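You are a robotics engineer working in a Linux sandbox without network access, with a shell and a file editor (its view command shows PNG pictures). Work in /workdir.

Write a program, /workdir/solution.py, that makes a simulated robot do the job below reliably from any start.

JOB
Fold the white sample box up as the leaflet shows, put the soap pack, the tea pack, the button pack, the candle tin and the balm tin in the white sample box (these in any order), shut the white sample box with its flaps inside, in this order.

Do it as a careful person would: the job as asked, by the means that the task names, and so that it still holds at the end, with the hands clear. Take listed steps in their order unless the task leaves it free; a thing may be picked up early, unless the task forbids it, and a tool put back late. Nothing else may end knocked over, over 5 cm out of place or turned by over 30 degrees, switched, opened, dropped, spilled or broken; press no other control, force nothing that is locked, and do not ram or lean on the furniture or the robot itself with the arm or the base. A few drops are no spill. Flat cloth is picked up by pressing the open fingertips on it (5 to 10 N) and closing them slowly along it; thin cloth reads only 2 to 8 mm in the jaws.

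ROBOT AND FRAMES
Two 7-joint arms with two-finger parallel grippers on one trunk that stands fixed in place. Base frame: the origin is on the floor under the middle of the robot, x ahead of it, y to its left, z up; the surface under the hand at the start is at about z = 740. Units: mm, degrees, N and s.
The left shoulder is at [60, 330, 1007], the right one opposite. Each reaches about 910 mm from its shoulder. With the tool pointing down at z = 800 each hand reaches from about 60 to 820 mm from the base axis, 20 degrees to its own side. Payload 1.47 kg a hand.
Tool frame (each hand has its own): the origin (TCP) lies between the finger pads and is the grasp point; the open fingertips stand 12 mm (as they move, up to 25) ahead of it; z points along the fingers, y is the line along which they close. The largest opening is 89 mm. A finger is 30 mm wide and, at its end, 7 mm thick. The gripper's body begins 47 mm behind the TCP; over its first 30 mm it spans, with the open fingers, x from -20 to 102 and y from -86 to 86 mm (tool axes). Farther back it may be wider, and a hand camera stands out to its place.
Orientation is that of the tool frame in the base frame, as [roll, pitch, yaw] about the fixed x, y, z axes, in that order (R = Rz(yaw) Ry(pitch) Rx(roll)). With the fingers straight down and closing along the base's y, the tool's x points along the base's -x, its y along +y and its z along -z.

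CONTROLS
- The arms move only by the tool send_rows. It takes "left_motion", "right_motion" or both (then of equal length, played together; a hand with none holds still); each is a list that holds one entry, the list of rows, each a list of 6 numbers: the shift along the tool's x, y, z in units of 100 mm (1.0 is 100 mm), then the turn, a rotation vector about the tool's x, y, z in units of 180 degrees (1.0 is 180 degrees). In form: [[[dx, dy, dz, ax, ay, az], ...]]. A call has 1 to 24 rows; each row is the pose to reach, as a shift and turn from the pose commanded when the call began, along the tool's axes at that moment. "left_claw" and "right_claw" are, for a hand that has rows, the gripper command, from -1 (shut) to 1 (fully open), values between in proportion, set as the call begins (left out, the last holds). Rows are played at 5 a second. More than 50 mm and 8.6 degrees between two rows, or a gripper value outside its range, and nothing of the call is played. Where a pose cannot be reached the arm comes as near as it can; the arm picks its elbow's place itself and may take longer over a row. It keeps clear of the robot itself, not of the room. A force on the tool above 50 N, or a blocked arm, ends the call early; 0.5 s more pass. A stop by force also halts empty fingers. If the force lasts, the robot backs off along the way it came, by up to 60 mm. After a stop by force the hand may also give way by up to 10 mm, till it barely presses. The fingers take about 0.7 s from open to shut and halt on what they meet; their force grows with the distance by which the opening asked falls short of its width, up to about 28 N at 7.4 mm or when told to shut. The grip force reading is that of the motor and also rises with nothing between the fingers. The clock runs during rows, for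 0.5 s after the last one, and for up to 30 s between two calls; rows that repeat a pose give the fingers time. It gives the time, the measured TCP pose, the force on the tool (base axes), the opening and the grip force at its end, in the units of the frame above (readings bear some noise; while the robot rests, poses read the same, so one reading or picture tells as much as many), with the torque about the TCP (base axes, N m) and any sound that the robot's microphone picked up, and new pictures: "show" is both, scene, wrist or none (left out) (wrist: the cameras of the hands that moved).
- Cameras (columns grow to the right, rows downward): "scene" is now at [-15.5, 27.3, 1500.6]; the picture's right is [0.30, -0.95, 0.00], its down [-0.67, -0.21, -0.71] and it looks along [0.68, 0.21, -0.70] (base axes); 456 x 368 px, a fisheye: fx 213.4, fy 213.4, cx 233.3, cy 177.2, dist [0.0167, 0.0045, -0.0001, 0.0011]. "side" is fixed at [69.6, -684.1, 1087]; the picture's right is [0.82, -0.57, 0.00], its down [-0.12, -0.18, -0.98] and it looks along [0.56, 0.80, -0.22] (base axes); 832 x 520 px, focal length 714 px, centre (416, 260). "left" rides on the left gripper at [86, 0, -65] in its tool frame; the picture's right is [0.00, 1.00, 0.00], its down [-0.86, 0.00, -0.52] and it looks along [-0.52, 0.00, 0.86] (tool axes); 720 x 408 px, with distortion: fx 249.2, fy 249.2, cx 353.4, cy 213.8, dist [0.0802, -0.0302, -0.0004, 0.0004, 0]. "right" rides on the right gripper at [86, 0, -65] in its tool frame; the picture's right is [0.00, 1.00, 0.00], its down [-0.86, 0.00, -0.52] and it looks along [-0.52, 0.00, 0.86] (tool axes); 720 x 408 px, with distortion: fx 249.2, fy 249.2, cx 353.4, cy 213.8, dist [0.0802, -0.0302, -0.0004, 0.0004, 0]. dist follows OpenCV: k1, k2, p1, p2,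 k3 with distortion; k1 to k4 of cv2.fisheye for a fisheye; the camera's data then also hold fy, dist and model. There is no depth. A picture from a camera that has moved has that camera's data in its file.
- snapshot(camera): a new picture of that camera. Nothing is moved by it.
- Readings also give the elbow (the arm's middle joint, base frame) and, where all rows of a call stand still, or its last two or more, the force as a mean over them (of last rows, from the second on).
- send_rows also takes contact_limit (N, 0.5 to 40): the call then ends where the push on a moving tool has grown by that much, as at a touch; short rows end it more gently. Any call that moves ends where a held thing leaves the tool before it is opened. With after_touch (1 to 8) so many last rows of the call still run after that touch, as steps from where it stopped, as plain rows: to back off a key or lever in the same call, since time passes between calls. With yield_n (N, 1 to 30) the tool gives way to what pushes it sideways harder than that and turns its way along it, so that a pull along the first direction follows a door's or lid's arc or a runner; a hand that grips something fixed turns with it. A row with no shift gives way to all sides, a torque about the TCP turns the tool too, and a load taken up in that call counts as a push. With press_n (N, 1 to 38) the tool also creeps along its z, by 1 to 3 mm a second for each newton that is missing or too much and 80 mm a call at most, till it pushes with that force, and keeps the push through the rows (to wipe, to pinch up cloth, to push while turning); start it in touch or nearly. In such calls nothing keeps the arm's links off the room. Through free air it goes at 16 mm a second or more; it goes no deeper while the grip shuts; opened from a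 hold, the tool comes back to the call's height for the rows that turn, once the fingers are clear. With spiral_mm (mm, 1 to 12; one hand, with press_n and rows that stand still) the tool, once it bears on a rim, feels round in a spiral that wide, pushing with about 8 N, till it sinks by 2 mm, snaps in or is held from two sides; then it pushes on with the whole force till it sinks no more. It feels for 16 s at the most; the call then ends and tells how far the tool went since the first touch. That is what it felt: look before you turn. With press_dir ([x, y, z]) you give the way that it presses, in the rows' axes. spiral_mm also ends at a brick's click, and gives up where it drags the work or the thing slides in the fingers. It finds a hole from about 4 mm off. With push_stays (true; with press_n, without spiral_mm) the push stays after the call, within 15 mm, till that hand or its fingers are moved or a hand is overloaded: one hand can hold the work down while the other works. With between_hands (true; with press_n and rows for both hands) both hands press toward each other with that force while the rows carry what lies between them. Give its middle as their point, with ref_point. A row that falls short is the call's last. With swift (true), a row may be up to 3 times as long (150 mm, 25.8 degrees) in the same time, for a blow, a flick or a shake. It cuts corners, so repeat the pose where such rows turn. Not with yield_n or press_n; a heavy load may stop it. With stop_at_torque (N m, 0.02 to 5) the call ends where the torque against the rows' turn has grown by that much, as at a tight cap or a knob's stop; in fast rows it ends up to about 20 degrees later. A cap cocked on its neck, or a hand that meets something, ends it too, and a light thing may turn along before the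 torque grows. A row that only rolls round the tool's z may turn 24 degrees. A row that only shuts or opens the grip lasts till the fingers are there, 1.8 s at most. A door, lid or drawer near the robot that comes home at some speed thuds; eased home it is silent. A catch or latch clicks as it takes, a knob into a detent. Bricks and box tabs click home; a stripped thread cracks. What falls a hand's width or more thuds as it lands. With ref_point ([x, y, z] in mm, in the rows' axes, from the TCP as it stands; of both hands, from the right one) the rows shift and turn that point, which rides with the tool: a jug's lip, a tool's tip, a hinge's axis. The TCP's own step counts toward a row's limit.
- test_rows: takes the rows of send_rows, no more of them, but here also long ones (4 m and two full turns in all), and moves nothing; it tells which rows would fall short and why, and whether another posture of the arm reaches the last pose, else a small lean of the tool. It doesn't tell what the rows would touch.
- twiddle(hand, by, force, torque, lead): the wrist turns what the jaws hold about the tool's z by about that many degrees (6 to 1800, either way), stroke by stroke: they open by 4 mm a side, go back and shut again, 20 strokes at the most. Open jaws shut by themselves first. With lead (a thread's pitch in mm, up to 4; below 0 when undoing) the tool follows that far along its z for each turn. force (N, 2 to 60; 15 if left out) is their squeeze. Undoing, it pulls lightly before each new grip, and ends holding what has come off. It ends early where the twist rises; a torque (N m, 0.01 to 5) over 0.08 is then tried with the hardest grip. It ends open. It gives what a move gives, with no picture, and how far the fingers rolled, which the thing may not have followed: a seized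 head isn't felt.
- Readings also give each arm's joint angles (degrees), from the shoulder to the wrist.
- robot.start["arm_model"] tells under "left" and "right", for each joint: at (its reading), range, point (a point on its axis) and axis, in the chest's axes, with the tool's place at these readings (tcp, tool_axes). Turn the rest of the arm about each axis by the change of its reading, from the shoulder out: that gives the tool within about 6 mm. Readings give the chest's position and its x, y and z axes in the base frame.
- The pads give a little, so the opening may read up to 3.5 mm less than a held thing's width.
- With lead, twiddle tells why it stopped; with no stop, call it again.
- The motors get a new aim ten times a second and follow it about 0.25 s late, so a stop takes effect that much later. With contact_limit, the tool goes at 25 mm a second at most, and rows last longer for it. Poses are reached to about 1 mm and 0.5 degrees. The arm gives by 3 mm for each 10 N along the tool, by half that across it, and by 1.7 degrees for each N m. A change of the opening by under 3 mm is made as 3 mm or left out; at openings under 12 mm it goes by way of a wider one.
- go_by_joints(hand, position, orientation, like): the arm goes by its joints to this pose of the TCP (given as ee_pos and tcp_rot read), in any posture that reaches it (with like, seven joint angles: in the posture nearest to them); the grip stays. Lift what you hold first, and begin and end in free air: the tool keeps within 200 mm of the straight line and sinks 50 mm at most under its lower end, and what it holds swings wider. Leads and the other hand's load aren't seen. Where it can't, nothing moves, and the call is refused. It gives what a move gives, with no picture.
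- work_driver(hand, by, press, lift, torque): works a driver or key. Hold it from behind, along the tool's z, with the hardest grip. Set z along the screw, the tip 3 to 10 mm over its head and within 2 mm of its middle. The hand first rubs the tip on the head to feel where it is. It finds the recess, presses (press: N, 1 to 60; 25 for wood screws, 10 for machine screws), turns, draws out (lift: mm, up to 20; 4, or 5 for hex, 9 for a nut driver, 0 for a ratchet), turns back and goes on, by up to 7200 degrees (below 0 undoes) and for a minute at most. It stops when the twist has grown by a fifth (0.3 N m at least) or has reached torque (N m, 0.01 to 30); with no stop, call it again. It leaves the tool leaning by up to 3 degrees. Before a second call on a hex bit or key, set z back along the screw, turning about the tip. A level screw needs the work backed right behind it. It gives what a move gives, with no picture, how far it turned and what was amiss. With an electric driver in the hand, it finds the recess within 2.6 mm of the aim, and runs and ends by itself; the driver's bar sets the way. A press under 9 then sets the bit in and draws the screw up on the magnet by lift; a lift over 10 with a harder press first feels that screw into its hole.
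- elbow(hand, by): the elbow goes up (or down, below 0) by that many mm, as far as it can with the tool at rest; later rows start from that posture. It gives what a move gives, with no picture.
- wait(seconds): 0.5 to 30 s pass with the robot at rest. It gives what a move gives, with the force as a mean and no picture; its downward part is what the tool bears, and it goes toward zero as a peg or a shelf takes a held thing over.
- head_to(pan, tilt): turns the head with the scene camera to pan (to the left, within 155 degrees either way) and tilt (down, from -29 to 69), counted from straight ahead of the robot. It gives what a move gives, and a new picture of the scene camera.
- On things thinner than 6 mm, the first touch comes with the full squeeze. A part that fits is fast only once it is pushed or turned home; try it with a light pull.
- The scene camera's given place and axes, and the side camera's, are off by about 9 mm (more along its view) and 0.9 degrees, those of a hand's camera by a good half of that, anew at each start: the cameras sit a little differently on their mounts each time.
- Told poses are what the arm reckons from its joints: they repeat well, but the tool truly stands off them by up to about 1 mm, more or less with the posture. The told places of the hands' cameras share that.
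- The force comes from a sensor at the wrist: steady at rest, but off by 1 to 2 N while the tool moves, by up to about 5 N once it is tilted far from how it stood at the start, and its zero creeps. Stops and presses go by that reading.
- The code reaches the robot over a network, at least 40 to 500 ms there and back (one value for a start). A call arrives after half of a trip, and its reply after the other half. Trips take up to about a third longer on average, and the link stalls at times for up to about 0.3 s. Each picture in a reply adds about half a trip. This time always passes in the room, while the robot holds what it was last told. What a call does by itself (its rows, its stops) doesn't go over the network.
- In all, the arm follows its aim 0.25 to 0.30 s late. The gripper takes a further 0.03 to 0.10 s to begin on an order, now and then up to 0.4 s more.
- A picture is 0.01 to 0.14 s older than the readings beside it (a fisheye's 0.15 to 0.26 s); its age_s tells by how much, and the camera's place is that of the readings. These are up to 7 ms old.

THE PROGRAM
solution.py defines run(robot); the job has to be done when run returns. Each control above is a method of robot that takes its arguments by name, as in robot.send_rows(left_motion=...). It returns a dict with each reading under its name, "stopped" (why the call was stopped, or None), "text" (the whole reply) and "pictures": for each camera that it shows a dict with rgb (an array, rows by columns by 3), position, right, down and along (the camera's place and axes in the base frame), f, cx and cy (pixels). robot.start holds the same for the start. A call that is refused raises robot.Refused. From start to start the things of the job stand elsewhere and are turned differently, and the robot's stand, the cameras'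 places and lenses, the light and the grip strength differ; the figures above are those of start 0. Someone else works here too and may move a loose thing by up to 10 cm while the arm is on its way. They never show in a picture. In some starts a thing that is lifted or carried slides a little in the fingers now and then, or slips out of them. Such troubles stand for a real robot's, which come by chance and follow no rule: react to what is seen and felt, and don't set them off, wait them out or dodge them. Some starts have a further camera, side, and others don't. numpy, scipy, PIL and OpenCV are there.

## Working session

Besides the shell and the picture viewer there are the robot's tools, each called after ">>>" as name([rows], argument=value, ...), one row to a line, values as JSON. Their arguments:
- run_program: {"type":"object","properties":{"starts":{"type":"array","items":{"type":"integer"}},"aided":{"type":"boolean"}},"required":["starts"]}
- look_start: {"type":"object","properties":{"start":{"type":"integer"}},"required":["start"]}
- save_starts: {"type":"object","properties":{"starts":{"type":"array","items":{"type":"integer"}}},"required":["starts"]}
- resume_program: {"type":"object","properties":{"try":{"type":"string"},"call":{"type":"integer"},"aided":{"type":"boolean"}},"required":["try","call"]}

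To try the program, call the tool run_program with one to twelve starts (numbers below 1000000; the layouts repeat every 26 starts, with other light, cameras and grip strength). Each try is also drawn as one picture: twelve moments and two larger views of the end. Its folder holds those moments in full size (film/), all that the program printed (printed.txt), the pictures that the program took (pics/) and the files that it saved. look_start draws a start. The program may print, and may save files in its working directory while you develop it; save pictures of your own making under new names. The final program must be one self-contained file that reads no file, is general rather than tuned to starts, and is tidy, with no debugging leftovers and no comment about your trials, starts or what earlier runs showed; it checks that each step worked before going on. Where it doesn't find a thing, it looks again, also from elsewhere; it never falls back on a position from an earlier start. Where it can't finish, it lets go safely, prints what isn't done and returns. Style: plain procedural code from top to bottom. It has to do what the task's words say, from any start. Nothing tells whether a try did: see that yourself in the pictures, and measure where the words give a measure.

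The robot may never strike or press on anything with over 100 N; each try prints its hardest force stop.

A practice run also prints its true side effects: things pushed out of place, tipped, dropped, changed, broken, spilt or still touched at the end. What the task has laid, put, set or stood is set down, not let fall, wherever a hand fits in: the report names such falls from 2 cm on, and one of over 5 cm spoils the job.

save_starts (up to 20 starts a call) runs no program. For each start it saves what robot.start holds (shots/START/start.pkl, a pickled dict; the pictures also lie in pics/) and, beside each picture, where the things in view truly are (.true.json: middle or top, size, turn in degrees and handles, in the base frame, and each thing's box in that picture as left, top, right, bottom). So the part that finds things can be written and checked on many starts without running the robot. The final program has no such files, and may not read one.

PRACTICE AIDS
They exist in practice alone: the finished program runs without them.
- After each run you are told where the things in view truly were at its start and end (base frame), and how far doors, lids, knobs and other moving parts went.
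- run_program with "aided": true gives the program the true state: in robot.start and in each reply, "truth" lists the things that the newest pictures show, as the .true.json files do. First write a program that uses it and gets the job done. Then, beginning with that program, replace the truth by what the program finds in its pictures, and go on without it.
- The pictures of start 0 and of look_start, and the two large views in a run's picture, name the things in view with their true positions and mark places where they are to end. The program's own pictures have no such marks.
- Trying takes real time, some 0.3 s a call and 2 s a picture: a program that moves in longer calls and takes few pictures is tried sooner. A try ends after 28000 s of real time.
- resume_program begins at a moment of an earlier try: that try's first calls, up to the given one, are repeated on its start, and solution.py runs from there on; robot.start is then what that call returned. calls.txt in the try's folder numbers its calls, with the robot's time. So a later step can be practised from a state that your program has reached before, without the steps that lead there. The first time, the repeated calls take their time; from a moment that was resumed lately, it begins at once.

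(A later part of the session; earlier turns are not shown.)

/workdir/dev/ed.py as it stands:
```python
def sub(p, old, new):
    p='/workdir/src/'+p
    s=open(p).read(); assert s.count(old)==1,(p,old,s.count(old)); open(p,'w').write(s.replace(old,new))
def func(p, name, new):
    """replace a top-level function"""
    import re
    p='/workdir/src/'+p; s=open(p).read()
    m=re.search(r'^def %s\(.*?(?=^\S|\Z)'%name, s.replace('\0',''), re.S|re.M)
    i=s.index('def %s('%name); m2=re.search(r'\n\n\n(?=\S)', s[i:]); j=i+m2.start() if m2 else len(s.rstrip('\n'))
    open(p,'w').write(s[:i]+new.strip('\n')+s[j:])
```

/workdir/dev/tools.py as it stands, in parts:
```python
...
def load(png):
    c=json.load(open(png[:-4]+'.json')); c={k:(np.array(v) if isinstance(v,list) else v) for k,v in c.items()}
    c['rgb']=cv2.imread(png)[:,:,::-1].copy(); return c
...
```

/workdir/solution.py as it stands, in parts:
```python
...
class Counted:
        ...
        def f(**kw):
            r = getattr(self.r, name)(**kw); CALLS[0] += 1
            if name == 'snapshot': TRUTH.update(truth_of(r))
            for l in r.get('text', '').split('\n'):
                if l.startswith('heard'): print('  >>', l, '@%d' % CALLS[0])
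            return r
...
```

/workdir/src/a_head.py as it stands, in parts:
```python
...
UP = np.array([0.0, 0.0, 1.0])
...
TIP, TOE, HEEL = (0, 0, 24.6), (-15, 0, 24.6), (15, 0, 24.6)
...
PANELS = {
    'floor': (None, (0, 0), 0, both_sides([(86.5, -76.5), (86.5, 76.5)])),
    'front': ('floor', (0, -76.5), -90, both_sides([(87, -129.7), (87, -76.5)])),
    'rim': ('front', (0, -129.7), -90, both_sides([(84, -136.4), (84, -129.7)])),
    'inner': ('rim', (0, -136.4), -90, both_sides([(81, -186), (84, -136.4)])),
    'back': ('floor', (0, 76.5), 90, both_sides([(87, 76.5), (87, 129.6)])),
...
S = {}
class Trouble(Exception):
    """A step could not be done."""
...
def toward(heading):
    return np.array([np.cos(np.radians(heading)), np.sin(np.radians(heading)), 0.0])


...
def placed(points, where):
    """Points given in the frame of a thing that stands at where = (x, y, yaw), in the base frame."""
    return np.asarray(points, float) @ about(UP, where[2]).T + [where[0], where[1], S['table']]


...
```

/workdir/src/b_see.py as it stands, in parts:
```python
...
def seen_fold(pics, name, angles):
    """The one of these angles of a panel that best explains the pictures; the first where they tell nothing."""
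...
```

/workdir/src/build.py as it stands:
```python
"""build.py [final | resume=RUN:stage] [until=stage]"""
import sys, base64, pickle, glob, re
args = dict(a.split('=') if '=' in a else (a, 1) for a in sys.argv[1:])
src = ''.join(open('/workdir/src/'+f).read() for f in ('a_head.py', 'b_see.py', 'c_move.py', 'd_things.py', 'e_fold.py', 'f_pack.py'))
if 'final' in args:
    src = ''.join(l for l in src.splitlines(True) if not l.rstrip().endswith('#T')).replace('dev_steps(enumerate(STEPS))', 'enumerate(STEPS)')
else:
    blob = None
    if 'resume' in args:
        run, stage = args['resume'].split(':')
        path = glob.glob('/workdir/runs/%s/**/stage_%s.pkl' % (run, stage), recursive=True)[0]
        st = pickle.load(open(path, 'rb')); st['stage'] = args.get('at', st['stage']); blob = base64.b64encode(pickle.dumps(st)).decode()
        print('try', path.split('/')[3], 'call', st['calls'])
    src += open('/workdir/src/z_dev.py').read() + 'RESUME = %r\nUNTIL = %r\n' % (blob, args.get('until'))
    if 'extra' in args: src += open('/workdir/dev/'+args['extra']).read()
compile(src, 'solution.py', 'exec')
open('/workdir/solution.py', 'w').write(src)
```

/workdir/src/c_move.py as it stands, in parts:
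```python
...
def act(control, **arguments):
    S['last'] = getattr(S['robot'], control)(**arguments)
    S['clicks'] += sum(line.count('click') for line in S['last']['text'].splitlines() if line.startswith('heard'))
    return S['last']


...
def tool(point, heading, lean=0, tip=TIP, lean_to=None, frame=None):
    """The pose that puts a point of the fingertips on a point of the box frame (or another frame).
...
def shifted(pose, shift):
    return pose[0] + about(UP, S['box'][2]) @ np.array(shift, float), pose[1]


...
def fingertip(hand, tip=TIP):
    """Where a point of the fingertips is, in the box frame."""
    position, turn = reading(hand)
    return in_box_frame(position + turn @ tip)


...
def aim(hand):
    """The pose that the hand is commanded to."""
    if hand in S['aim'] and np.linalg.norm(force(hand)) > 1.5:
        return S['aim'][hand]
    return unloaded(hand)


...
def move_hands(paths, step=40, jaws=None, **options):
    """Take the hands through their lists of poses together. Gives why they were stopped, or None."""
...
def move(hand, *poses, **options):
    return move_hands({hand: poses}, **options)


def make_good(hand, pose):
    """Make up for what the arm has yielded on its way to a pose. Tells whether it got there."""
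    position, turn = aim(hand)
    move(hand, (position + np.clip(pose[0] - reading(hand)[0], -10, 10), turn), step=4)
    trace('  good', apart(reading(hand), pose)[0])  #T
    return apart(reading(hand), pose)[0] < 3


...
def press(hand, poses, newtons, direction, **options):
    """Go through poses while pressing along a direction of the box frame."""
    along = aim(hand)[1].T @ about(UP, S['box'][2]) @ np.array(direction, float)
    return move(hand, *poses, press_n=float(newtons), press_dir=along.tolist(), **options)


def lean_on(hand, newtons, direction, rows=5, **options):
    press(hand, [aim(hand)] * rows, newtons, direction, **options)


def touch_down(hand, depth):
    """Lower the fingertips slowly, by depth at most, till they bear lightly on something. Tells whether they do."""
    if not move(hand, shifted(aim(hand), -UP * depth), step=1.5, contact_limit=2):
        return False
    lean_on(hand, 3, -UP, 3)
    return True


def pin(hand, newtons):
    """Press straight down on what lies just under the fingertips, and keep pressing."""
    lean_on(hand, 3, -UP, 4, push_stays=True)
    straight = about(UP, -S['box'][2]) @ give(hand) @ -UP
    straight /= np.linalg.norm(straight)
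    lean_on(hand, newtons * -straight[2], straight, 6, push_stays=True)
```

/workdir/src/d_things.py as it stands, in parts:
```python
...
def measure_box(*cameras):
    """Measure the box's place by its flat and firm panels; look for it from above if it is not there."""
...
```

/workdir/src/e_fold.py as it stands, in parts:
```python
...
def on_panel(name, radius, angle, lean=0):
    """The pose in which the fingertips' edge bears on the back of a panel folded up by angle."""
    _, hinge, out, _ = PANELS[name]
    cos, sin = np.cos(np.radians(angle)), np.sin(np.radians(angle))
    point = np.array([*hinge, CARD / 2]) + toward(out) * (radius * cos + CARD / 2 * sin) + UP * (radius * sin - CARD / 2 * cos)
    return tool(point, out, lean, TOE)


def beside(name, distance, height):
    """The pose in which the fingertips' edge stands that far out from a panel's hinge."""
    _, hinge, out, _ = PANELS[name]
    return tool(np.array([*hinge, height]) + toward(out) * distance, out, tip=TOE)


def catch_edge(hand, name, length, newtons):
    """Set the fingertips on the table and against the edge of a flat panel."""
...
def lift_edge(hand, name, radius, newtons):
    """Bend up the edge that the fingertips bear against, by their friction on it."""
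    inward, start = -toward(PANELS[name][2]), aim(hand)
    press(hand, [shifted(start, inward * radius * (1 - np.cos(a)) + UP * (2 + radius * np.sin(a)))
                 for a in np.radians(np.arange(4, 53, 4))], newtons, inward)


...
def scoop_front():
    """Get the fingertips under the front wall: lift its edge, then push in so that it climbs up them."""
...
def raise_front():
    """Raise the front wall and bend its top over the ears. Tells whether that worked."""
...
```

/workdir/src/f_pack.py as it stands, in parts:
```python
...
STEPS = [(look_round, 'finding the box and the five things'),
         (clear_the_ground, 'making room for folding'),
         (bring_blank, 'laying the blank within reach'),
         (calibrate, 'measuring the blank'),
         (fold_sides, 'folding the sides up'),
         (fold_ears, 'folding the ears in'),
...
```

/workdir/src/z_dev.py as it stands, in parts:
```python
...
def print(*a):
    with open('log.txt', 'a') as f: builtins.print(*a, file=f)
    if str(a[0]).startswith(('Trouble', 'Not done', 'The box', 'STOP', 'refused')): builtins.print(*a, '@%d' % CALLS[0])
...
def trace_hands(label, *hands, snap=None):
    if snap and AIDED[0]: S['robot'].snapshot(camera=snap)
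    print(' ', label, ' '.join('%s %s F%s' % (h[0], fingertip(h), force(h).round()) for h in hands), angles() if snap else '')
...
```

```bash
cd /workdir/src; cat > /tmp/e.py <<'EOF'
import sys; sys.path.insert(0,'/workdir/dev')
from ed import *
func('e_fold.py','catch_edge','''def catch_edge(hand, name, length, newtons):
    """Set the fingertips on the table and against the edge of a flat panel. Tells whether they bear on it."""
    _, hinge, out, _ = PANELS[name]
    move(hand, beside(name, length + 5, 6), step=20)
    make_good(hand, beside(name, length + 5, 4))
    touch_down(hand, 10)
    trace_hands('touched', hand)  #T
    lean_on(hand, newtons, -toward(out), 7)
    trace_hands('leant', hand)  #T
    return (fingertip(hand, TOE) - [*hinge, 0]) @ toward(out) > length - 14
''')
func('e_fold.py','lift_edge','''def lift_edge(hand, name, radius, angle, newtons):
    """Bend up the edge that the fingertips bear against, by their friction on it."""
    inward, start = -toward(PANELS[name][2]), aim(hand)
    press(hand, [shifted(start, inward * radius * (1 - np.cos(a)) + UP * (2 + radius * np.sin(a)))
                 for a in np.radians(np.arange(4, angle + 1, 4))], newtons, inward)
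''')
func('e_fold.py','crease','''def overfold(name, hand, radius, angle):
    """Push a raised panel over to an angle and hold it there till the crease sets. Tells whether it got that far."""
    move(hand, *[on_panel(name, radius, a) for a in np.linspace(75, angle, 12)])
    far_enough = make_good(hand, on_panel(name, radius, angle))
    trace_hands('over', hand, snap=L if hand == R else R)  #T
    act('wait', seconds=9)
    move(hand, *[on_panel(name, radius, a) for a in np.linspace(angle - 10, 60, 10)])
    return far_enough


def crease(name, worker, holder, hold_at, lean_to, length, angle, rest):
    """Raise a short panel by its edge while the other hand pins the card, and fold it past upright so that it stays."""
    def holding(height):
        return tool((*hold_at, height), PANELS[name][2] + 180, 18 / abs(toward(lean_to)[1]), lean_to=lean_to)

    for newtons in (14, 16, 18):
        if S['folds'].get(name) == rest:
            return
        move_hands({holder: [holding(85), holding(9)], worker: [beside(name, length + 16, z) for z in (85, 30)]},
                   step=30, jaws=0)
        pin(holder, 32)
        raised = S['folds'].get(name, 0) > 20
        if raised:
            move(worker, beside(name, length + 4, 12))
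        elif catch_edge(worker, name, length, newtons):
            lift_edge(worker, name, length, 52, newtons)
            raised = True
        trace_hands('lifted', worker, holder)  #T
        S['box'][:2] = placed([*(fingertip(holder)[:2] - hold_at), 0], S['box'])[:2]
        creased = raised and overfold(name, worker, length - 11, angle)
        move_hands({holder: [holding(95)], worker: [beside(name, 70, 95)]}, step=30)
        S['folds'][name] = rest
        S['folds'][name] = min(seen_fold(measure_box(worker, holder), name, [rest, 30, 0]), rest if creased else 70)
    if S['folds'][name] != rest:
        raise Trouble('a panel would not fold up')
''')
func('e_fold.py','scoop_front','''def scoop_front():
    """Get the fingertips under the front wall: lift its edge, then push in so that it climbs up them."""
    move(R, beside('front', 122, 30))
    catch_edge(R, 'front', 112, 12)
    trace_hands('caught', R, L, snap=R)  #T
    lift_edge(R, 'front', 56, 64, 14)
    trace_hands('edge', R, L, snap=R)  #T
    for y, height, lean in ((-146, 48, 0), (-145, 45, 10), (-145, 46, 20), (-144, 50, 30)):
        move(R, tool((0, y, height), -90, lean, TOE), step=4)
        trace_hands('plough', R, L, snap=R)  #T
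''')
EOF
python3 /tmp/e.py; cat > ../dev/x_scoop.py <<'EOF'

def fold_front():
    move_hands({L: [tool((0, 45, z), 90, 20, HEEL) for z in (90, 7)], R: [beside('front', 125, z) for z in (90, 85)]}, step=30, jaws=0)
    pin(L, 28)
    print(raise_front())
STEPS[7] = (fold_front, 'x')
EOF
python3 build.py resume=064_start2:fold_front until=fold_front extra=x_scoop.py; for s in 23 19 12; do python3 -c "
import pickle;print($s, pickle.load(open('/workdir/runs/064_start$s/stage_fold_front.pkl','rb'))['calls'])"; done
```

```text
try 064_start2 call 262
23 248
19 253
12 256
```

>>> resume_program(try="064_start2", call=262, aided=true)

```text
start 2: the program ran to its end; ended at 649 s after 26 calls; force stops 0; side effects: sample box is still touched; picture: runs/066_start2/film.png
truly, at the start (base frame, mm): white sample box middle [526.0, 308.0, 741.0], turned 76.0 degrees; soap pack middle [533.0, 99.0, 749.0], turned 114.0 degrees; white sample box inside top [524.0, 308.0, 743.0], turned 76.0 degrees; tea pack middle [625.0, -1.0, 749.0], turned -108.0 degrees; button pack middle [730.0, 57.0, 748.0], turned 46.0 degrees; candle tin middle [731.0, -41.0, 749.0], turned 116.0 degrees; balm tin middle [840.0, -19.0, 749.0], turned 24.0 degrees; white sample box left back ear middle [400.0, 222.0, 741.0], turned to 0.0 degrees (shut 90.0, open 0.0); cap rail middle [644.0, -705.0, 749.0], turned -179.0 degrees; white sample box left side middle [499.0, 198.0, 741.0], turned to -0.0 degrees (shut 90.0, open 0.0); white sample box left lid wing middle [303.0, 257.0, 741.0], turned to 0.0 degrees (shut 90.0, open 0.0); white sample box back wall middle [425.0, 332.0, 741.0], turned to -0.0 degrees (shut 90.0, open 0.0); white sample box lid middle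 [330.0, 355.0, 741.0], turned to -0.0 degrees (shut 90.0, open 0.0); cap rail middle [644.0, -767.0, 749.0], turned -180.0 degrees; long strip middle [644.0, -833.0, 779.0], turned -180.0 degrees; white sample box left front ear middle [599.0, 174.0, 741.0], turned to -0.0 degrees (shut 90.0, open 0.0)
truly, at the end (base frame, mm): white sample box middle [457.0, 25.0, 741.0], turned -2.0 degrees; soap pack middle [686.0, -404.0, 749.0], turned 54.0 degrees; white sample box inside top [457.0, 26.0, 743.0], turned -2.0 degrees; tea pack middle [688.0, -301.0, 749.0], turned -136.0 degrees; button pack middle [567.0, -399.0, 748.0], turned 7.0 degrees; candle tin middle [567.0, -299.0, 749.0], turned 96.0 degrees; balm tin middle [467.0, -300.0, 749.0], turned 6.0 degrees; white sample box inner wall middle [453.0, -84.0, 811.0], turned to 4.4 degrees (shut 90.0, open 0.0); white sample box left back ear middle [401.0, 101.0, 769.0], turned to 88.2 degrees (shut 90.0, open 0.0); white sample box right back ear middle [518.0, 97.0, 769.0], turned to 87.4 degrees (shut 90.0, open 0.0); white sample box back wall middle [460.0, 128.0, 741.0], turned to 0.2 degrees (shut 90.0, open 0.0); white sample box wall top middle [452.0, -89.0, 782.0], turned to 50.9 degrees (shut 90.0, open 0.0); white sample box left side middle [369.0, 28.0, 768.0], turned to 88.5 degrees (shut 90.0, open 0.0); white sample box right side middle [544.0, 21.0, 768.0], turned to 87.0 degrees (shut 90.0, open 0.0); white sample box front wall middle [453.0, -71.0, 760.0], turned to 44.5 degrees (shut 90.0, open 0.0); white sample box right front ear middle [512.0, -51.0, 770.0], turned to 88.9 degrees (shut 90.0, open 0.0)
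truly, parts that move: white sample box left back ear turns from 90 (shut) to 0 (open) degrees: 0 at the start, -31.2 to 150.6 on the way, 88.2 at the end; white sample box left side turns from 90 (shut) to 0 (open) degrees: -0 at the start, -0 to 147.6 on the way, 88.5 at the end; white sample box left lid wing turns from 90 (shut) to 0 (open) degrees: 0 at the start, 0 to 0.1 on the way, 0.1 at the end; white sample box back wall turns from 90 (shut) to 0 (open) degrees: -0 at the start, -0 to 0.2 on the way, 0.2 at the end; white sample box lid turns from 90 (shut) to 0 (open) degrees: -0 at the start, -0.1 to -0 on the way, 0 at the end; white sample box left front ear turns from 90 (shut) to 0 (open) degrees: -0 at the start, -31.3 to 153.8 on the way, 90.5 at the end; white sample box right side turns from 90 (shut) to 0 (open) degrees: -0 at the start, -0 to 145.3 on the way, 87 at the end; white sample box right back ear turns from 90 (shut) to 0 (open) degrees: 0 at the start, -25.3 to 149.1 on the way, 87.4 at the end
The box is folded, packed and shut. @288
```

```bash
cd /workdir/runs; cut -c1-220 066_start2/log.txt
```

```text
== fold_front @262 t=598 cpu 1
  good 0.86
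  touched r [   0.9 -208.6    0.6] F[-1. -1.  2.] 
  leant r [   1.  -205.3    0.8] F[ -1. -12.   6.] 
  caught r [   1.  -205.3    0.8] F[ -1. -12.   6.] l [ 0.5 30.9  7.7] F[-3. -1. 30.] LS=88 RS=87 LF=90 LB=88 RB=87
  edge r [   1.3 -170.4   52.2] F[-1. -5.  2.] l [ 0.8 33.9  7.6] F[-2.  2. 28.] RF=90 FW=1 WT=50 IW=16
  plough r [  -0.5 -163.1   48.3] F[-1. -4.  1.] l [ 0.9 34.   7.6] F[-2.  1. 28.] FW=3 WT=56 IW=14
  plough r [  -0.7 -160.3   42.6] F[-1. -3.  1.] l [ 0.8 34.   7.6] F[-2.  2. 28.] FW=6 WT=55 IW=12
  plough r [  -0.1 -159.4   40.9] F[-0. -3. -0.] l [ 0.9 33.9  7.6] F[-2.  2. 28.] FW=9 WT=50 IW=11
  plough r [  -0.6 -157.1   42.6] F[-2. -2. -0.] l [ 0.9 33.9  7.6] F[-2.  2. 28.] FW=12 WT=48
  up r [  0.  -91.5  88.1] F[-1. -2.  0.] l [ 1.  33.9  7.6] F[-2.  2. 28.] FW=60
  bent r [  0.3 -47.7  58.5] F[-2. -2.  6.] l [ 1.1 33.9  7.6] F[-2.  2. 28.] RS=88 FW=80 WT=87 IW=13
True
== end @288 t=649 cpu 1
The box is folded, packed and shut.
```

```bash
cd /workdir; ls v | head -50; ls | head -30; cd runs; for f in 0[3-6]*/log.txt; do awk -v f=$f '/^==/{st=$2} /held thing left/{print f, st, $2}' $f; done | grep -v fold_front
```

```text
a.png
all.png
leaf0.png
left0.png
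m.png
o.png
scene0.png
side0.png
dev
pics
runs
shots
solution.py
src
start0
v
052_start0/log.txt pack @463
052_start12/log.txt clear_the_ground @37
052_start24/log.txt clear_the_ground @75
064_start25/log.txt clear_the_ground @62
```

View /workdir/v/leaf0.png

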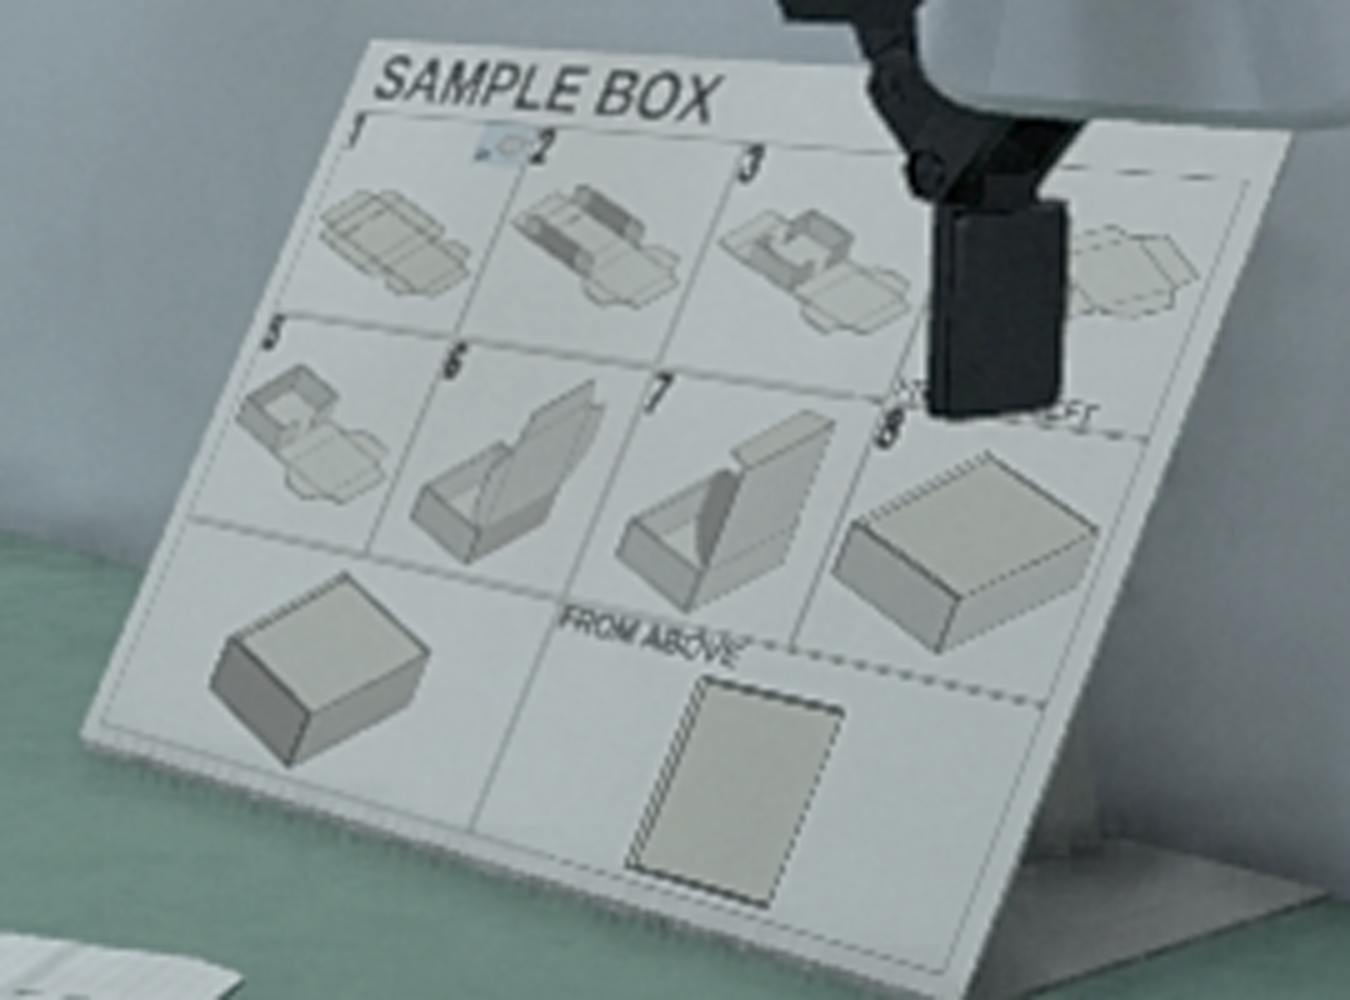

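```bash
cd /workdir/runs; grep -n -B6 -A22 "STOP @463" 052_start0/log.txt | cut -c1-170; grep -n -B4 -A10 "STOP @62" 064_start25/log.txt | cut -c1-170
```

```text
131-held 43.2
132-  set down 5.74 [-0.2 -0.6  1.6]
133-box [ 459.3 -130.3    0.2] 0.87 err [-0.7  0.7  0.2]  @444
134-tea pa [ 492.6 -153.3   87.8] 0.76 err [-0.4 -1.3 -2.2] @446
135-button [ 472.9 -399.4  160.2] 0.81 err [2.9 0.6 0.2] right -21 0 36 @458
136-held 35.6
137:STOP @463 stopped in row 9 (right hand): the held thing left the tool; the commanded pose is now the measured one
138-button [ 456.7 -262.8  180. ] 0.92 err [1.7 1.2 0. ] right 1 0 36 @471
139-held 35.6
140-  set down 4.29 [ 0.5 -0.4  0.3]
141-box [ 459.5 -130.6    0.2] 0.87 err [-0.5 -0.6  0.2]  @483
142-button [ 455.9 -154.6  179.5] 0.58 err [-1.1 -1.6 -0.5] @485
143-candle [ 599.1 -299.4    2.6] 0.99 err [ 0.1  0.6 -0. ] right -87 0 45 @489
144-held 44.3
145-  set down 9.44 [ 0.4 -0.3  0.1]
146-box [ 459.6 -130.9    0.1] 0.84 err [-1.4 -0.9  0.1]  @501
147-candle [425.9 -89.3  50. ] 0.52 err [-0.1  5.7  0. ] @503
148-balm t [ 690.2 -399.8   -2.7] 0.80 err [ 0.2  0.2 -0. ] right -85 0 45 @507
149-held 44.8
150-  set down -0.16 [ 0.1 -0.6  1.4]
151-box [ 459.1 -130.5    0.1] 0.81 err [-1.9 -0.5  0.1]  @518
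152-balm t [492.1 -88.6  -7. ] 0.53 err [ 0.1  4.4 -0. ] @520
153-soap p [ 406.1 -151.7   90.4] 0.30 err [1.1 1.3 0.4] @522
154-tea pa [ 515.  -153.2   90.3] 0.45 err [ 2.  -1.2 -0.7] @524
155-button [ 456.  -154.2  179.1] 0.58 err [-1.  -1.2 -0.9] @526
156-candle [425.6 -89.3 -11.5] 0.55 err [-0.4  5.7 -0. ] @528
157-balm t [492.3 -88.9  22.6] 0.58 err [ 0.3  4.1 -0. ] @530
158-== shut @530 t=957 cpu 25
159-  lid 77 l [-0.9 18.6 73. ] F[1. 1. 2.] r [ -0.1 -79.7  54.3] F[ 0. -1.  8.] BW=90 LID=77 FL=100
17-held 40.0
18-  set down 1.37 [-0.  -0.1  0.5]
19-button [753.7 -55.9  40.5] 0.87 err [-1.3 -3.9 -0.5] right 41 15 36 @57
20-held 35.6
21:STOP @62 stopped in row 8 (right hand): the held thing left the tool; the commanded pose is now the measured one
22-button [ 646.5 -160.5   33. ] 0.95 err [-1.5 -3.5  0. ] right 34 0 36 @71
23-held 35.6
24-  set down -0.01 [ 0.  -0.2  0.1]
25-soap p [ 572.7 -402.9  117. ] 1.00 err [-0.3  2.1 -0. ] @82
26-tea pa [ 706.  -271.3   93.6] 1.00 err [ 4.   4.7 -0.4] @82
27-button [ 501. -295.   21.] 1.00 err [-1.  5. -0.] @82
28-candle [ 697.4 -398.     2.7] 1.00 err [4.4 2.  0. ] @82
29-balm t [ 605.7 -293.    -6.1] 1.00 err [ 1.7  6.  -0. ] @82
30-== bring_blank @82 t=145 cpu 8
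31-box [403.7 170.8   2.4] 1.00 err [ 1.7 -2.2 -0.6]  @93
```

```bash
cd /workdir/src; cat > ../dev/x_block.py <<'EOF'

_act = act
def act(control, **k):
    r = _act(control, **k)
    print(CALLS[0], control, 'L', np.array(r['left_joint angles']).round(), np.array(r['left_elbow']).round(), np.array(r['left_ee_pos']).round(), 'R', np.array(r['right_joint angles']).round(), np.array(r['right_elbow']).round())
    if r['stopped'] and 'blocked' in r['stopped']: print(r['text'][:900])
    return r
EOF
python3 build.py resume=064_start23:fold_ears until=fold_ears extra=x_block.py; python3 -c "
import pickle;s=pickle.load(open('/workdir/runs/064_start23/stage_fold_ears.pkl','rb'));print(s['arm_model']['left']['range'], s['arm_model']['right']['range'])"
```

```text
try 064_start23 call 169
[[-175.0, 175.0], [-116.0, 118.0], [-175.0, 175.0], [-3.0, 181.0], [-175.0, 175.0], [-95.0, 178.0], [-175.0, 175.0]] [[-175.0, 175.0], [-116.0, 118.0], [-175.0, 175.0], [-3.0, 181.0], [-175.0, 175.0], [-95.0, 178.0], [-175.0, 175.0]]
```

>>> resume_program(try="064_start23", call=169, aided=true)

```text
start 23: the program ran to its end; ended at 517 s after 55 calls; force stops 0; side effects: none; picture: runs/067_start23/film.png
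truly, at the start (base frame, mm): white sample box middle [630.0, 327.0, 741.0], turned -2.0 degrees; soap pack middle [554.0, -50.0, 749.0], turned 7.0 degrees; white sample box inside top [630.0, 328.0, 743.0], turned -2.0 degrees; tea pack middle [517.0, 39.0, 749.0], turned 47.0 degrees; button pack middle [732.0, -71.0, 748.0], turned 163.0 degrees; candle tin middle [493.0, 156.0, 749.0], turned -40.0 degrees; balm tin middle [636.0, 77.0, 749.0], turned 42.0 degrees; white sample box left back ear middle [520.0, 433.0, 741.0], turned to 0.0 degrees (shut 90.0, open 0.0); white sample box left side middle [517.0, 330.0, 741.0], turned to -0.0 degrees (shut 90.0, open 0.0); white sample box back wall middle [633.0, 430.0, 741.0], turned to -0.0 degrees (shut 90.0, open 0.0); white sample box left lid wing middle [534.0, 534.0, 741.0], turned to 0.0 degrees (shut 90.0, open 0.0); white sample box left front ear middle [514.0, 228.0, 741.0], turned to -0.0 degrees (shut 90.0, open 0.0); white sample box lid middle [637.0, 528.0, 741.0], turned to 0.0 degrees (shut 90.0, open 0.0); white sample box front wall middle [627.0, 224.0, 741.0], turned to -0.0 degrees (shut 90.0, open 0.0); white sample box wall top middle [626.0, 194.0, 741.0], turned to -0.0 degrees (shut 90.0, open 0.0); white sample box right back ear middle [746.0, 426.0, 741.0], turned to 0.0 degrees (shut 90.0, open 0.0)
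truly, at the end (base frame, mm): white sample box middle [465.0, 32.0, 741.0], turned -8.0 degrees; soap pack middle [560.0, -296.0, 749.0], turned -18.0 degrees; white sample box inside top [465.0, 34.0, 743.0], turned -8.0 degrees; tea pack middle [679.0, -399.0, 749.0], turned 0.0 degrees; button pack middle [462.0, -294.0, 748.0], turned 147.0 degrees; candle tin middle [679.0, -299.0, 749.0], turned -85.0 degrees; balm tin middle [563.0, -398.0, 749.0], turned 0.0 degrees; white sample box right back ear middle [536.0, 97.0, 773.0], turned to 89.5 degrees (shut 90.0, open 0.0); white sample box left back ear middle [414.0, 113.0, 771.0], turned to 89.4 degrees (shut 90.0, open 0.0); white sample box wall top middle [447.0, -100.0, 742.0], turned to -0.0 degrees (shut 90.0, open 0.0); white sample box back wall middle [478.0, 135.0, 742.0], turned to 0.0 degrees (shut 90.0, open 0.0); white sample box right front ear middle [517.0, -49.0, 773.0], turned to 88.7 degrees (shut 90.0, open 0.0); white sample box left front ear middle [394.0, -36.0, 771.0], turned to 82.5 degrees (shut 90.0, open 0.0); white sample box front wall middle [451.0, -70.0, 742.0], turned to 0.0 degrees (shut 90.0, open 0.0); white sample box inner wall middle [443.0, -129.0, 742.0], turned to -0.0 degrees (shut 90.0, open 0.0); white sample box lid middle [491.0, 232.0, 742.0], turned to -0.0 degrees (shut 90.0, open 0.0)
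truly, parts that move: white sample box left back ear turns from 90 (shut) to 0 (open) degrees: 0 at the start, -27.9 to 151.5 on the way, 89.4 at the end; white sample box left side turns from 90 (shut) to 0 (open) degrees: -0 at the start, -0 to 146.6 on the way, 83 at the end; white sample box back wall turns from 90 (shut) to 0 (open) degrees: -0 at the start, -0 to 0.2 on the way, 0 at the end; white sample box left lid wing turns from 90 (shut) to 0 (open) degrees: 0 at the start, 0 to 0 on the way, 0 at the end; white sample box left front ear turns from 90 (shut) to 0 (open) degrees: -0 at the start, -27.9 to 140.8 on the way, 82.5 at the end; white sample box lid turns from 90 (shut) to 0 (open) degrees: 0 at the start, -0.1 to 0 on the way, -0 at the end; white sample box front wall turns from 90 (shut) to 0 (open) degrees: -0 at the start, -0 to 0.1 on the way, 0 at the end; white sample box wall top turns from 90 (shut) to 0 (open) degrees: -0 at the start, -0 to -0 on the way, -0 at the end
The box is folded, packed and shut. @224
```

```bash
cd /workdir/runs; cut -c1-260 067_start23/log.txt | head -70
```

```text
== fold_ears @169 t=363 cpu 1
170 send_rows L [ -14.  -20.   63.  145.   24.   47. -156.] [  -2.  267. 1291.] [303.  51. 860.] R [ 27.   5.  -8. 124.   1.  51. 116.] [ 131. -302. 1295.]
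171 send_rows L [ -10.  -26.   56.  142.   26.   57. -158.] [ -33.  268. 1283.] [304.  52. 905.] R [ 27.   5.  -8. 124.   1.  51. 116.] [ 131. -302. 1295.]
172 go_by_joints L [ 10.   1.  10. 126.   0.  52. 102.] [ 116.  311. 1299.] [487. 178. 905.] R [ 27.   5.  -8. 124.   1.  51. 116.] [ 131. -302. 1295.]
173 send_rows L [ 11.   6.  11. 129.  -2.  46. 106.] [ 137.  305. 1294.] [484. 159. 864.] R [ 33.   5.  -2. 129.   0.  46. 128.] [ 127. -289. 1294.]
174 send_rows L [ 16.  57.   8.  53.  -2.  90. 104.] [ 321.  250. 1125.] [629. 107. 826.] R [ 40.  21.   2. 125.  -2.  34. 142.] [ 176. -228. 1261.]
175 send_rows L [ 16.  57.   8.  53.  -2.  90. 104.] [ 321.  250. 1125.] [629. 107. 826.] R [ 41.  22.   2. 125.  -2.  33. 142.] [ 178. -226. 1260.]
176 send_rows L [ 16.  57.   8.  53.  -2.  90. 104.] [ 321.  250. 1125.] [629. 107. 826.] R [ 41.  22.   2. 126.  -2.  32. 142.] [ 177. -226. 1260.]
177 send_rows L [ 16.  60.   8.  56.  -2.  83. 104.] [ 328.  248. 1108.] [629. 107. 770.] R [ 41.  22.   2. 126.  -2.  32. 142.] [ 177. -226. 1260.]
178 send_rows L [ 20.  28.   9. 112.  -7.  41. 117.] [ 231.  257. 1240.] [529.  67. 781.] R [ 41.  22.   2. 126.  -2.  32. 142.] [ 177. -226. 1260.]
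  ear l [56.1 44.7 16. ] F[-1.  0.  1.] r [-49.1 -34.5   2.4] F[ 1.  0. 19.] 
179 wait L [ 20.  28.   9. 112.  -7.  41. 117.] [ 231.  257. 1240.] [530.  67. 781.] R [ 41.  22.   2. 126.  -2.  32. 142.] [ 177. -226. 1260.]
180 send_rows L [ 14.  30.   9. 109.  -3.  48. 107.] [ 242.  277. 1236.] [538. 129. 778.] R [ 41.  22.   2. 126.  -2.  32. 142.] [ 177. -226. 1260.]
181 send_rows L [ 14.  24.   9. 108.  -2.  56. 107.] [ 218.  283. 1255.] [537. 128. 834.] R [ 41.  22.   2. 126.  -2.  32. 142.] [ 177. -226. 1260.]
182 send_rows L [ 14.  24.   9. 108.  -2.  56. 107.] [ 218.  282. 1255.] [538. 128. 834.] R [ 40.  14.   2. 126.  -1.  40. 141.] [ 150. -250. 1279.]
183 send_rows L [ 13.   6.   9. 128.  -2.  46. 106.] [ 137.  304. 1293.] [484. 160. 865.] R [ 33.   5.  -2. 129.   0.  46. 127.] [ 127. -290. 1294.]
box [467.3  28.6  -7.2] 0.93 err [ 0.3 -1.4 -0.2] LF=-13 RF=-11 LB=-13 RB=90 @185
  seen ('ear', 1, 1) [    0.  -496. -2158. -3225.]
186 send_rows L [ 13.   6.  10. 128.  -1.  46. 106.] [ 137.  304. 1293.] [484. 157. 865.] R [ 33.   5.  -2. 129.   0.  46. 127.] [ 128. -289. 1294.]
187 send_rows L [ 15. -22.  26. 171.  -6.  13. 129.] [ -10.  325. 1296.] [330. 144. 826.] R [ 36.  31.  -1. 108.   0.  40. 132.] [ 220. -216. 1230.]
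188 send_rows L [ 15. -22.  26. 171.  -6.  13. 129.] [ -10.  325. 1296.] [330. 144. 826.] R [ 36.  32.  -1. 108.   0.  40. 132.] [ 222. -215. 1228.]
189 send_rows L [ 15. -22.  26. 171.  -6.  13. 129.] [ -10.  325. 1296.] [330. 144. 826.] R [ 36.  31.  -1. 110.   0.  38. 132.] [ 221. -215. 1230.]
190 send_rows L [-42. -12.  74. 168. -42.  -4. 159.] [  57.  260. 1296.] [331. 144. 771.] R [ 36.  31.  -1. 110.   0.  38. 132.] [ 221. -215. 1230.]
191 send_rows L [-114.  -15.  150.  136.   14.   32.  107.] [ 133.  231. 1278.] [418.  81. 781.] R [ 36.  32.  -1. 110.   0.  38. 132.] [ 221. -215. 1230.]
  ear l [-55.8  45.9  16.3] F[0. 1. 0.] r [ 50.7 -34.8   2.7] F[-1. -1. 21.] 
192 wait L [-114.  -15.  150.  136.   14.   32.  107.] [ 133.  231. 1278.] [418.  81. 781.] R [ 36.  32.  -1. 110.   0.  38. 132.] [ 221. -215. 1230.]
193 send_rows L [-112.  -10.  143.  147.   11.   19.  104.] [ 124.  258. 1289.] [424. 141. 777.] R [ 36.  32.  -1. 110.   0.  38. 132.] [ 221. -215. 1230.]
194 send_rows L [-106.    3.  134.  146.   -9.   30.  118.] [ 102.  321. 1302.] [424. 141. 835.] R [ 36.  32.  -1. 110.   0.  38. 132.] [ 221. -215. 1230.]
195 send_rows L [-106.    3.  134.  146.   -9.   30.  118.] [ 102.  320. 1302.] [424. 140. 834.] R [ 36.  25.  -1. 109.   1.  46. 132.] [ 200. -230. 1250.]
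196 send_rows L [-115.   -8.  137.  128.    7.   46.  100.] [ 125.  276. 1292.] [484. 158. 865.] R [ 33.   5.  -3. 129.   0.  46. 127.] [ 127. -290. 1294.]
box [466.8  28.3  -7.2] 0.94 err [ 0.8 -1.7 -0.2] LB=90 @198
  seen ('ear', -1, 1) [    0.  -397. -2006. -3141.]
199 send_rows L [-115.   -8.  137.  128.    7.   47.  100.] [ 125.  275. 1292.] [483. 157. 865.] R [ 33.   5.  -3. 129.   0.  46. 127.] [ 126. -290. 1295.]
200 send_rows L [-119.  -33.  148.  112.   26.   42.   96.] [ 181.  171. 1228.] [520.  57. 772.] R [ 15. -10.  40. 155. -26.  26. 176.] [  41. -300. 1303.]
201 send_rows L [-120.  -34.  148.  112.   26.   41.   95.] [ 182.  169. 1226.] [520.  57. 768.] R [ 15. -10.  40. 155. -26.  26. 176.] [  41. -300. 1303.]
202 send_rows L [-119.  -34.  148.  113.   27.   40.   95.] [ 181.  170. 1227.] [520.  57. 767.] R [ 15. -10.  40. 155. -26.  26. 176.] [  41. -300. 1303.]
203 send_rows L [-119.  -34.  148.  113.   27.   40.   95.] [ 181.  170. 1227.] [520.  57. 767.] R [-50. -14. 105. 156. -20.  12. 174.] [  42. -231. 1287.]
204 send_rows L [-119.  -34.  148.  113.   27.   40.   95.] [ 181.  170. 1227.] [520.  57. 767.] R [-104.  -21.  147.  128.   20.   35.  125.] [ 125. -194. 1264.]
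miss @204 right 7.7 0.5 [-104.  -21.  147.  128.   20.   35.  125.] ['right hand out of reach, approached as far as the arm can: row 18 (row 18: the arm would meet the other arm; short by 8.0 mm and 0.0 degrees)']
  ear r [-51.1 -51.2  16.3] F[ 0. -0.  0.] l [49.7 35.2  2.7] F[-2. -2. 20.] 
205 wait L [-119.  -34.  148.  113.   27.   40.   95.] [ 181.  170. 1227.] [520.  57. 767.] R [-104.  -21.  147.  128.   20.   35.  125.] [ 125. -194. 1264.]
206 send_rows L [-119.  -34.  148.  113.   27.   40.   95.] [ 181.  170. 1227.] [520.  57. 767.] R [-98. -14. 140. 143.   9.  22. 132.] [ 110. -228. 1282.]
207 send_rows L [-119.  -34.  148.  113.   27.   40.   95.] [ 181.  169. 1226.] [520.  57. 767.] R [-90.  -2. 130. 142.  -7.  32. 142.] [ 101. -286. 1299.]
208 send_rows L [-116.  -27.  144.  113.   22.   47.   98.] [ 162.  191. 1250.] [516.  61. 822.] R [-90.  -2. 130. 141.  -7.  32. 142.] [ 101. -286. 1299.]
209 send_rows L [-113.   -8.  135.  128.    8.   46.   99.] [ 125.  274. 1292.] [483. 158. 864.] R [-102.   -7.  132.  130.    7.   46.  122.] [ 113. -269. 1294.]
box [465.6  29.4  -7.3] 0.95 err [ 0.6 -1.6 -0.3] LF=82 @211
  seen ('ear', -1, -1) [    0.  -680. -2284. -3813.]
212 send_rows L [-113.   -8.  134.  128.    8.   47.  100.] [ 124.  275. 1292.] [482. 158. 866.] R [-102.   -7.  132.  129.    8.   46.  122.] [ 113. -267. 1293.]
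213 send_rows L [-108.  -19.  145.  134.   21.   32.  103.] [ 131.  209. 1270.] [420.  70. 771.] R [-139.  -53.  146.   67.   34.   87.  103.] [ 277. -183. 1148.]
214 send_rows L [-108.  -20.  145.  134.   22.   31.  102.] [ 132.  206. 1268.] [420.  70. 768.] R [-139.  -53.  146.   67.   34.   87.  103.] [ 277. -183. 1148.]
215 send_rows L [-108.  -20.  145.  134.   22.   30.  102.] [ 131.  207. 1269.] [420.  70. 767.] R [-139.  -53.  146.   67.   34.   87.  103.] [ 277. -183. 1148.]
216 send_rows L [-108.  -20.  145.  134.   22.   30.  102.] [ 131.  207. 1269.] [420.  70. 767.] R [-139.  -58.  146.   68.   37.   83.  101.] [ 285. -175. 1124.]
217 send_rows L [-108.  -20.  145.  134.   23.   30.  102.] [ 131.  207. 1268.] [420.  70. 767.] R [-111.  -38.  140.  108.   32.   47.  110.] [ 165. -145. 1215.]
  ear r [ 56.1 -44.8  15.7] F[-0. -0.  0.] l [-50.2  34.5   2.6] F[-2. -1. 20.] 
218 wait L [-108.  -20.  145.  134.   23.   30.  102.] [ 131.  207. 1268.] [420.  70. 767.] R [-111.  -38.  140.  108.   32.   47.  110.] [ 165. -145. 1215.]
219 send_rows L [-108.  -20.  145.  134.   23.   30.  102.] [ 131.  207. 1268.] [420.  70. 767.] R [-117.  -35.  140.  111.   33.   52.  102.] [ 180. -166. 1225.]
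220 send_rows L [-108.  -20.  145.  134.   23.   30.  102.] [ 131.  207. 1268.] [420.  70. 767.] R [-114.  -28.  136.  110.   28.   58.  106.] [ 163. -186. 1246.]
221 send_rows L [-100.  -10.  135.  134.   11.   39.  110.] [ 111.  250. 1289.] [417.  75. 824.] R [-114.  -29.  136.  110.   28.   58.  106.] [ 163. -186. 1246.]
222 send_rows L [-110.   -8.  132.  128.    9.   47.   98.] [ 124.  271. 1292.] [482. 158. 864.] R [-95.  -8. 125. 129.   9.  47. 121.] [ 109. -261. 1292.]
box [465.   30.7  -7.3] 0.95 err [-0.  -1.3  0.7] RF=89 @224
  seen ('ear', 1, -1) [    0.  -546. -2126. -3346.]
== end @224 t=516 cpu 2
The box is folded, packed and shut.
```

```bash
cd /workdir/runs; for f in 06[024]*/log.txt; do awk -v f=${f%/*} '/^table/{t=$3" "$4} /^box/{s=$0; sub(/\].*/,"]",s); sub(/box /,"",s); last=s} /^==/{if($2=="calibrate"||$2=="fold_ears"||$2=="fold_front"||$2=="tray_to_the_right"||$2=="raise_back")o=o" "last} END{print f, t, o}' $f; done
```

```text
060_start1 196.0 -690.0  [471.   25.   -1.5] [455.1  28.5  -2.9] [451.5  28.6  -3.7] [449.7  22.9  -4.5] [ 462.7 -140.2   -0.1]
060_start17 196.0 -648.0  [470.8  25.7  -0.5] [457.2  24.5  -2.3] [453.7  24.   -2.8] [451.4  18.2  -3.2] [ 467.3 -137.4    0.6]
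060_start18 184.0 -660.0  [474.1  23.2  -0.4] [464.1  28.7  -1.8] [461.   27.6  -1.6] [456.   21.9  -2. ] [ 465.6 -140.     0.6]
060_start22 190.0 -594.0  [482.1  27.9   2.1] [470.4  20.5   0.6] [466.2  19.9   0.2] [467.6  18.5   0.4] [ 465.8 -135.1   -0. ]
060_start3 202.0 -504.0  [474.1  24.3   0.5] [468.4  28.7  -0.7] [466.5  29.2  -0.8] [464.   21.1  -1.1] [ 467.  -139.2    1.1]
060_start5 190.0 -606.0  [465.1  20.2  -0.4] [449.7  13.2  -2.2] [447.   15.6  -2.3] [440.   12.6  -2.5] [ 458.6 -134.5    0.6]
060_start6 172.0 -624.0  [471.8  22.2  -4.7] [456.5  24.4  -6.4] [451.6  24.6  -6.8] [444.5  20.7  -7.5] [ 459.3 -130.2    0.2]
060_start7 250.0 -564.0 
062_start11 172.0 -594.0  [462.8  29.4  -1. ] [450.5  30.8  -2.6] [448.6  31.   -2.8] [447.2  26.6  -3.1] [ 469.4 -138.8    1.4]
062_start13 190.0 -618.0  [472.3  21.1  -2.8] [454.7  26.5  -4.2] [451.2  27.3  -4.5] [443.3  28.1  -4.5] [ 460.7 -132.1    0.7]
062_start14 190.0 -612.0  [486.5  17.    5.3] [471.8  20.1   3.8] [466.9  22.1   3.6] [462.1  15.3   3.2] [ 466.  -138.     0.3]
062_start15 190.0 -684.0  [467.2  43.7  -2.5] [454.2  28.   -3.7] [450.5  29.1  -3.6]
062_start16 196.0 -498.0  [463.8  24.8  -1. ] [454.5  32.2  -2.1] [450.1  31.2  -3.1] [446.9  26.   -3.4] [ 466.9 -142.1   -0.1]
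062_start7 250.0 -564.0  [474.9  21.9  -1. ] [464.   23.8  -1.9] [460.2  23.8  -2.7] [459.5  25.3  -2.7] [ 466.3 -137.2    0.4]
062_start8 232.0 -582.0  [472.8  23.5  -0.6] [469.9  18.6  -2.4] [465.5  17.4  -2.9] [461.4  10.7  -3.1] [ 466.6 -135.7    0.5]
062_start9 196.0 -606.0  [466.2  26.9  -2. ] [452.9  26.3  -3.2] [449.9  27.3  -3.4] [446.8  22.1  -3.5] [ 468.1 -137.     0.9]
064_start12 190.0 -624.0  [466.4  20.6  -0.7] [453.5  20.3  -2.1] [450.5  23.1  -2.4] [445.9  21.8  -2.8] [ 459.7 -131.8    0.4]
064_start15 190.0 -684.0  [473.2  23.3  -3.4] [454.2  11.8  -5. ] [451.4  12.9  -5.1] [444.1   9.5  -5.5] [ 459.2 -132.9    0.3]
064_start19 244.0 -558.0  [464.8  23.7  -0.9] [454.7  25.6  -1.2] [451.2  25.2  -1.3] [449.7  18.2  -1.7] [ 466.8 -137.9    0.5]
064_start2 226.0 -516.0  [472.2  23.    0.1] [460.   24.2  -0.3] [457.1  24.6  -0.5] [452.4  20.   -0.5] [ 462.6 -135.8    1. ]
064_start21 232.0 -558.0  [466.9  31.2   0.3] [452.6  36.   -0.4] [449.   36.5  -0.5] [446.4  29.2  -0.9] [ 465.  -137.2    0.4]
064_start23 250.0 -540.0  [477.9  30.3  -5.8] [468.   29.6  -7.2] [465.2  29.2  -7.6] [457.2  29.6  -8.3] [ 459.6 -131.1    0.9]
064_start24 292.0 -510.0  [469.1  23.9  -0.7] [458.7  22.3  -1.6] [456.5  23.   -1.8] [453.   16.6  -2.3] [ 468.9 -139.     0.6]
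064_start25 244.0 -600.0  [469.9  32.    3.1] [456.1  34.5   1.7] [454.5  35.5   1.1] [451.4  28.3   1.1] [ 464.9 -135.7    0.1]
```

```bash
cd /workdir/src; cp -r /workdir/src /workdir/dev/src_064; python3 build.py final; awk 'length>120{print FILENAME":"FNR": "length}' a_head.py b_see.py c_move.py d_things.py e_fold.py f_pack.py; python3 - <<'EOF'
import ast
t=ast.parse(open('/workdir/solution.py').read())
src=open('/workdir/solution.py').read()
import re
print([f.name for f in t.body if isinstance(f,ast.FunctionDef) and not ast.get_docstring(f)])
print('unused', [f.name for f in t.body if isinstance(f,ast.FunctionDef) and len(re.findall(r'\b%s\b'%f.name,src))<2])
EOF
python3 -m pyflakes /workdir/solution.py; wc -l /workdir/solution.py
```

```text
b_see.py:111: 121
b_see.py:173: 123
b_see.py:207: 124
d_things.py:31: 121
e_fold.py:114: 127
e_fold.py:244: 124
e_fold.py:265: 122
e_fold.py:271: 123
e_fold.py:343: 122
['both_sides', 'about', 'toward', 'wrapped', 'in_box_frame', 'in_tray', 'panel_corners', 'table_grid', 'box_mask', 'is_tin', 'thing_corners', 'act', 'look', 'shifted', 'reading', 'force', 'opening', 'shoulder', 'apart', 'between', 'as_row', 'move', 'set_jaws', 'rise', 'lean_on', 'survey_things', 'drawn_back', 'still_held', 'in_the_way', 'push_round', 'fold_sides', 'fold_ears', 'on_front_wall', 'fold_front', 'fold_lid_flaps', 'push_back_wall', 'put_in', 'pack', 'look_round', 'tray_to_the_right', 'start_afresh', 'run']
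unused ['run']
1474 /workdir/solution.py
python3.13: No module named pyflakes
```

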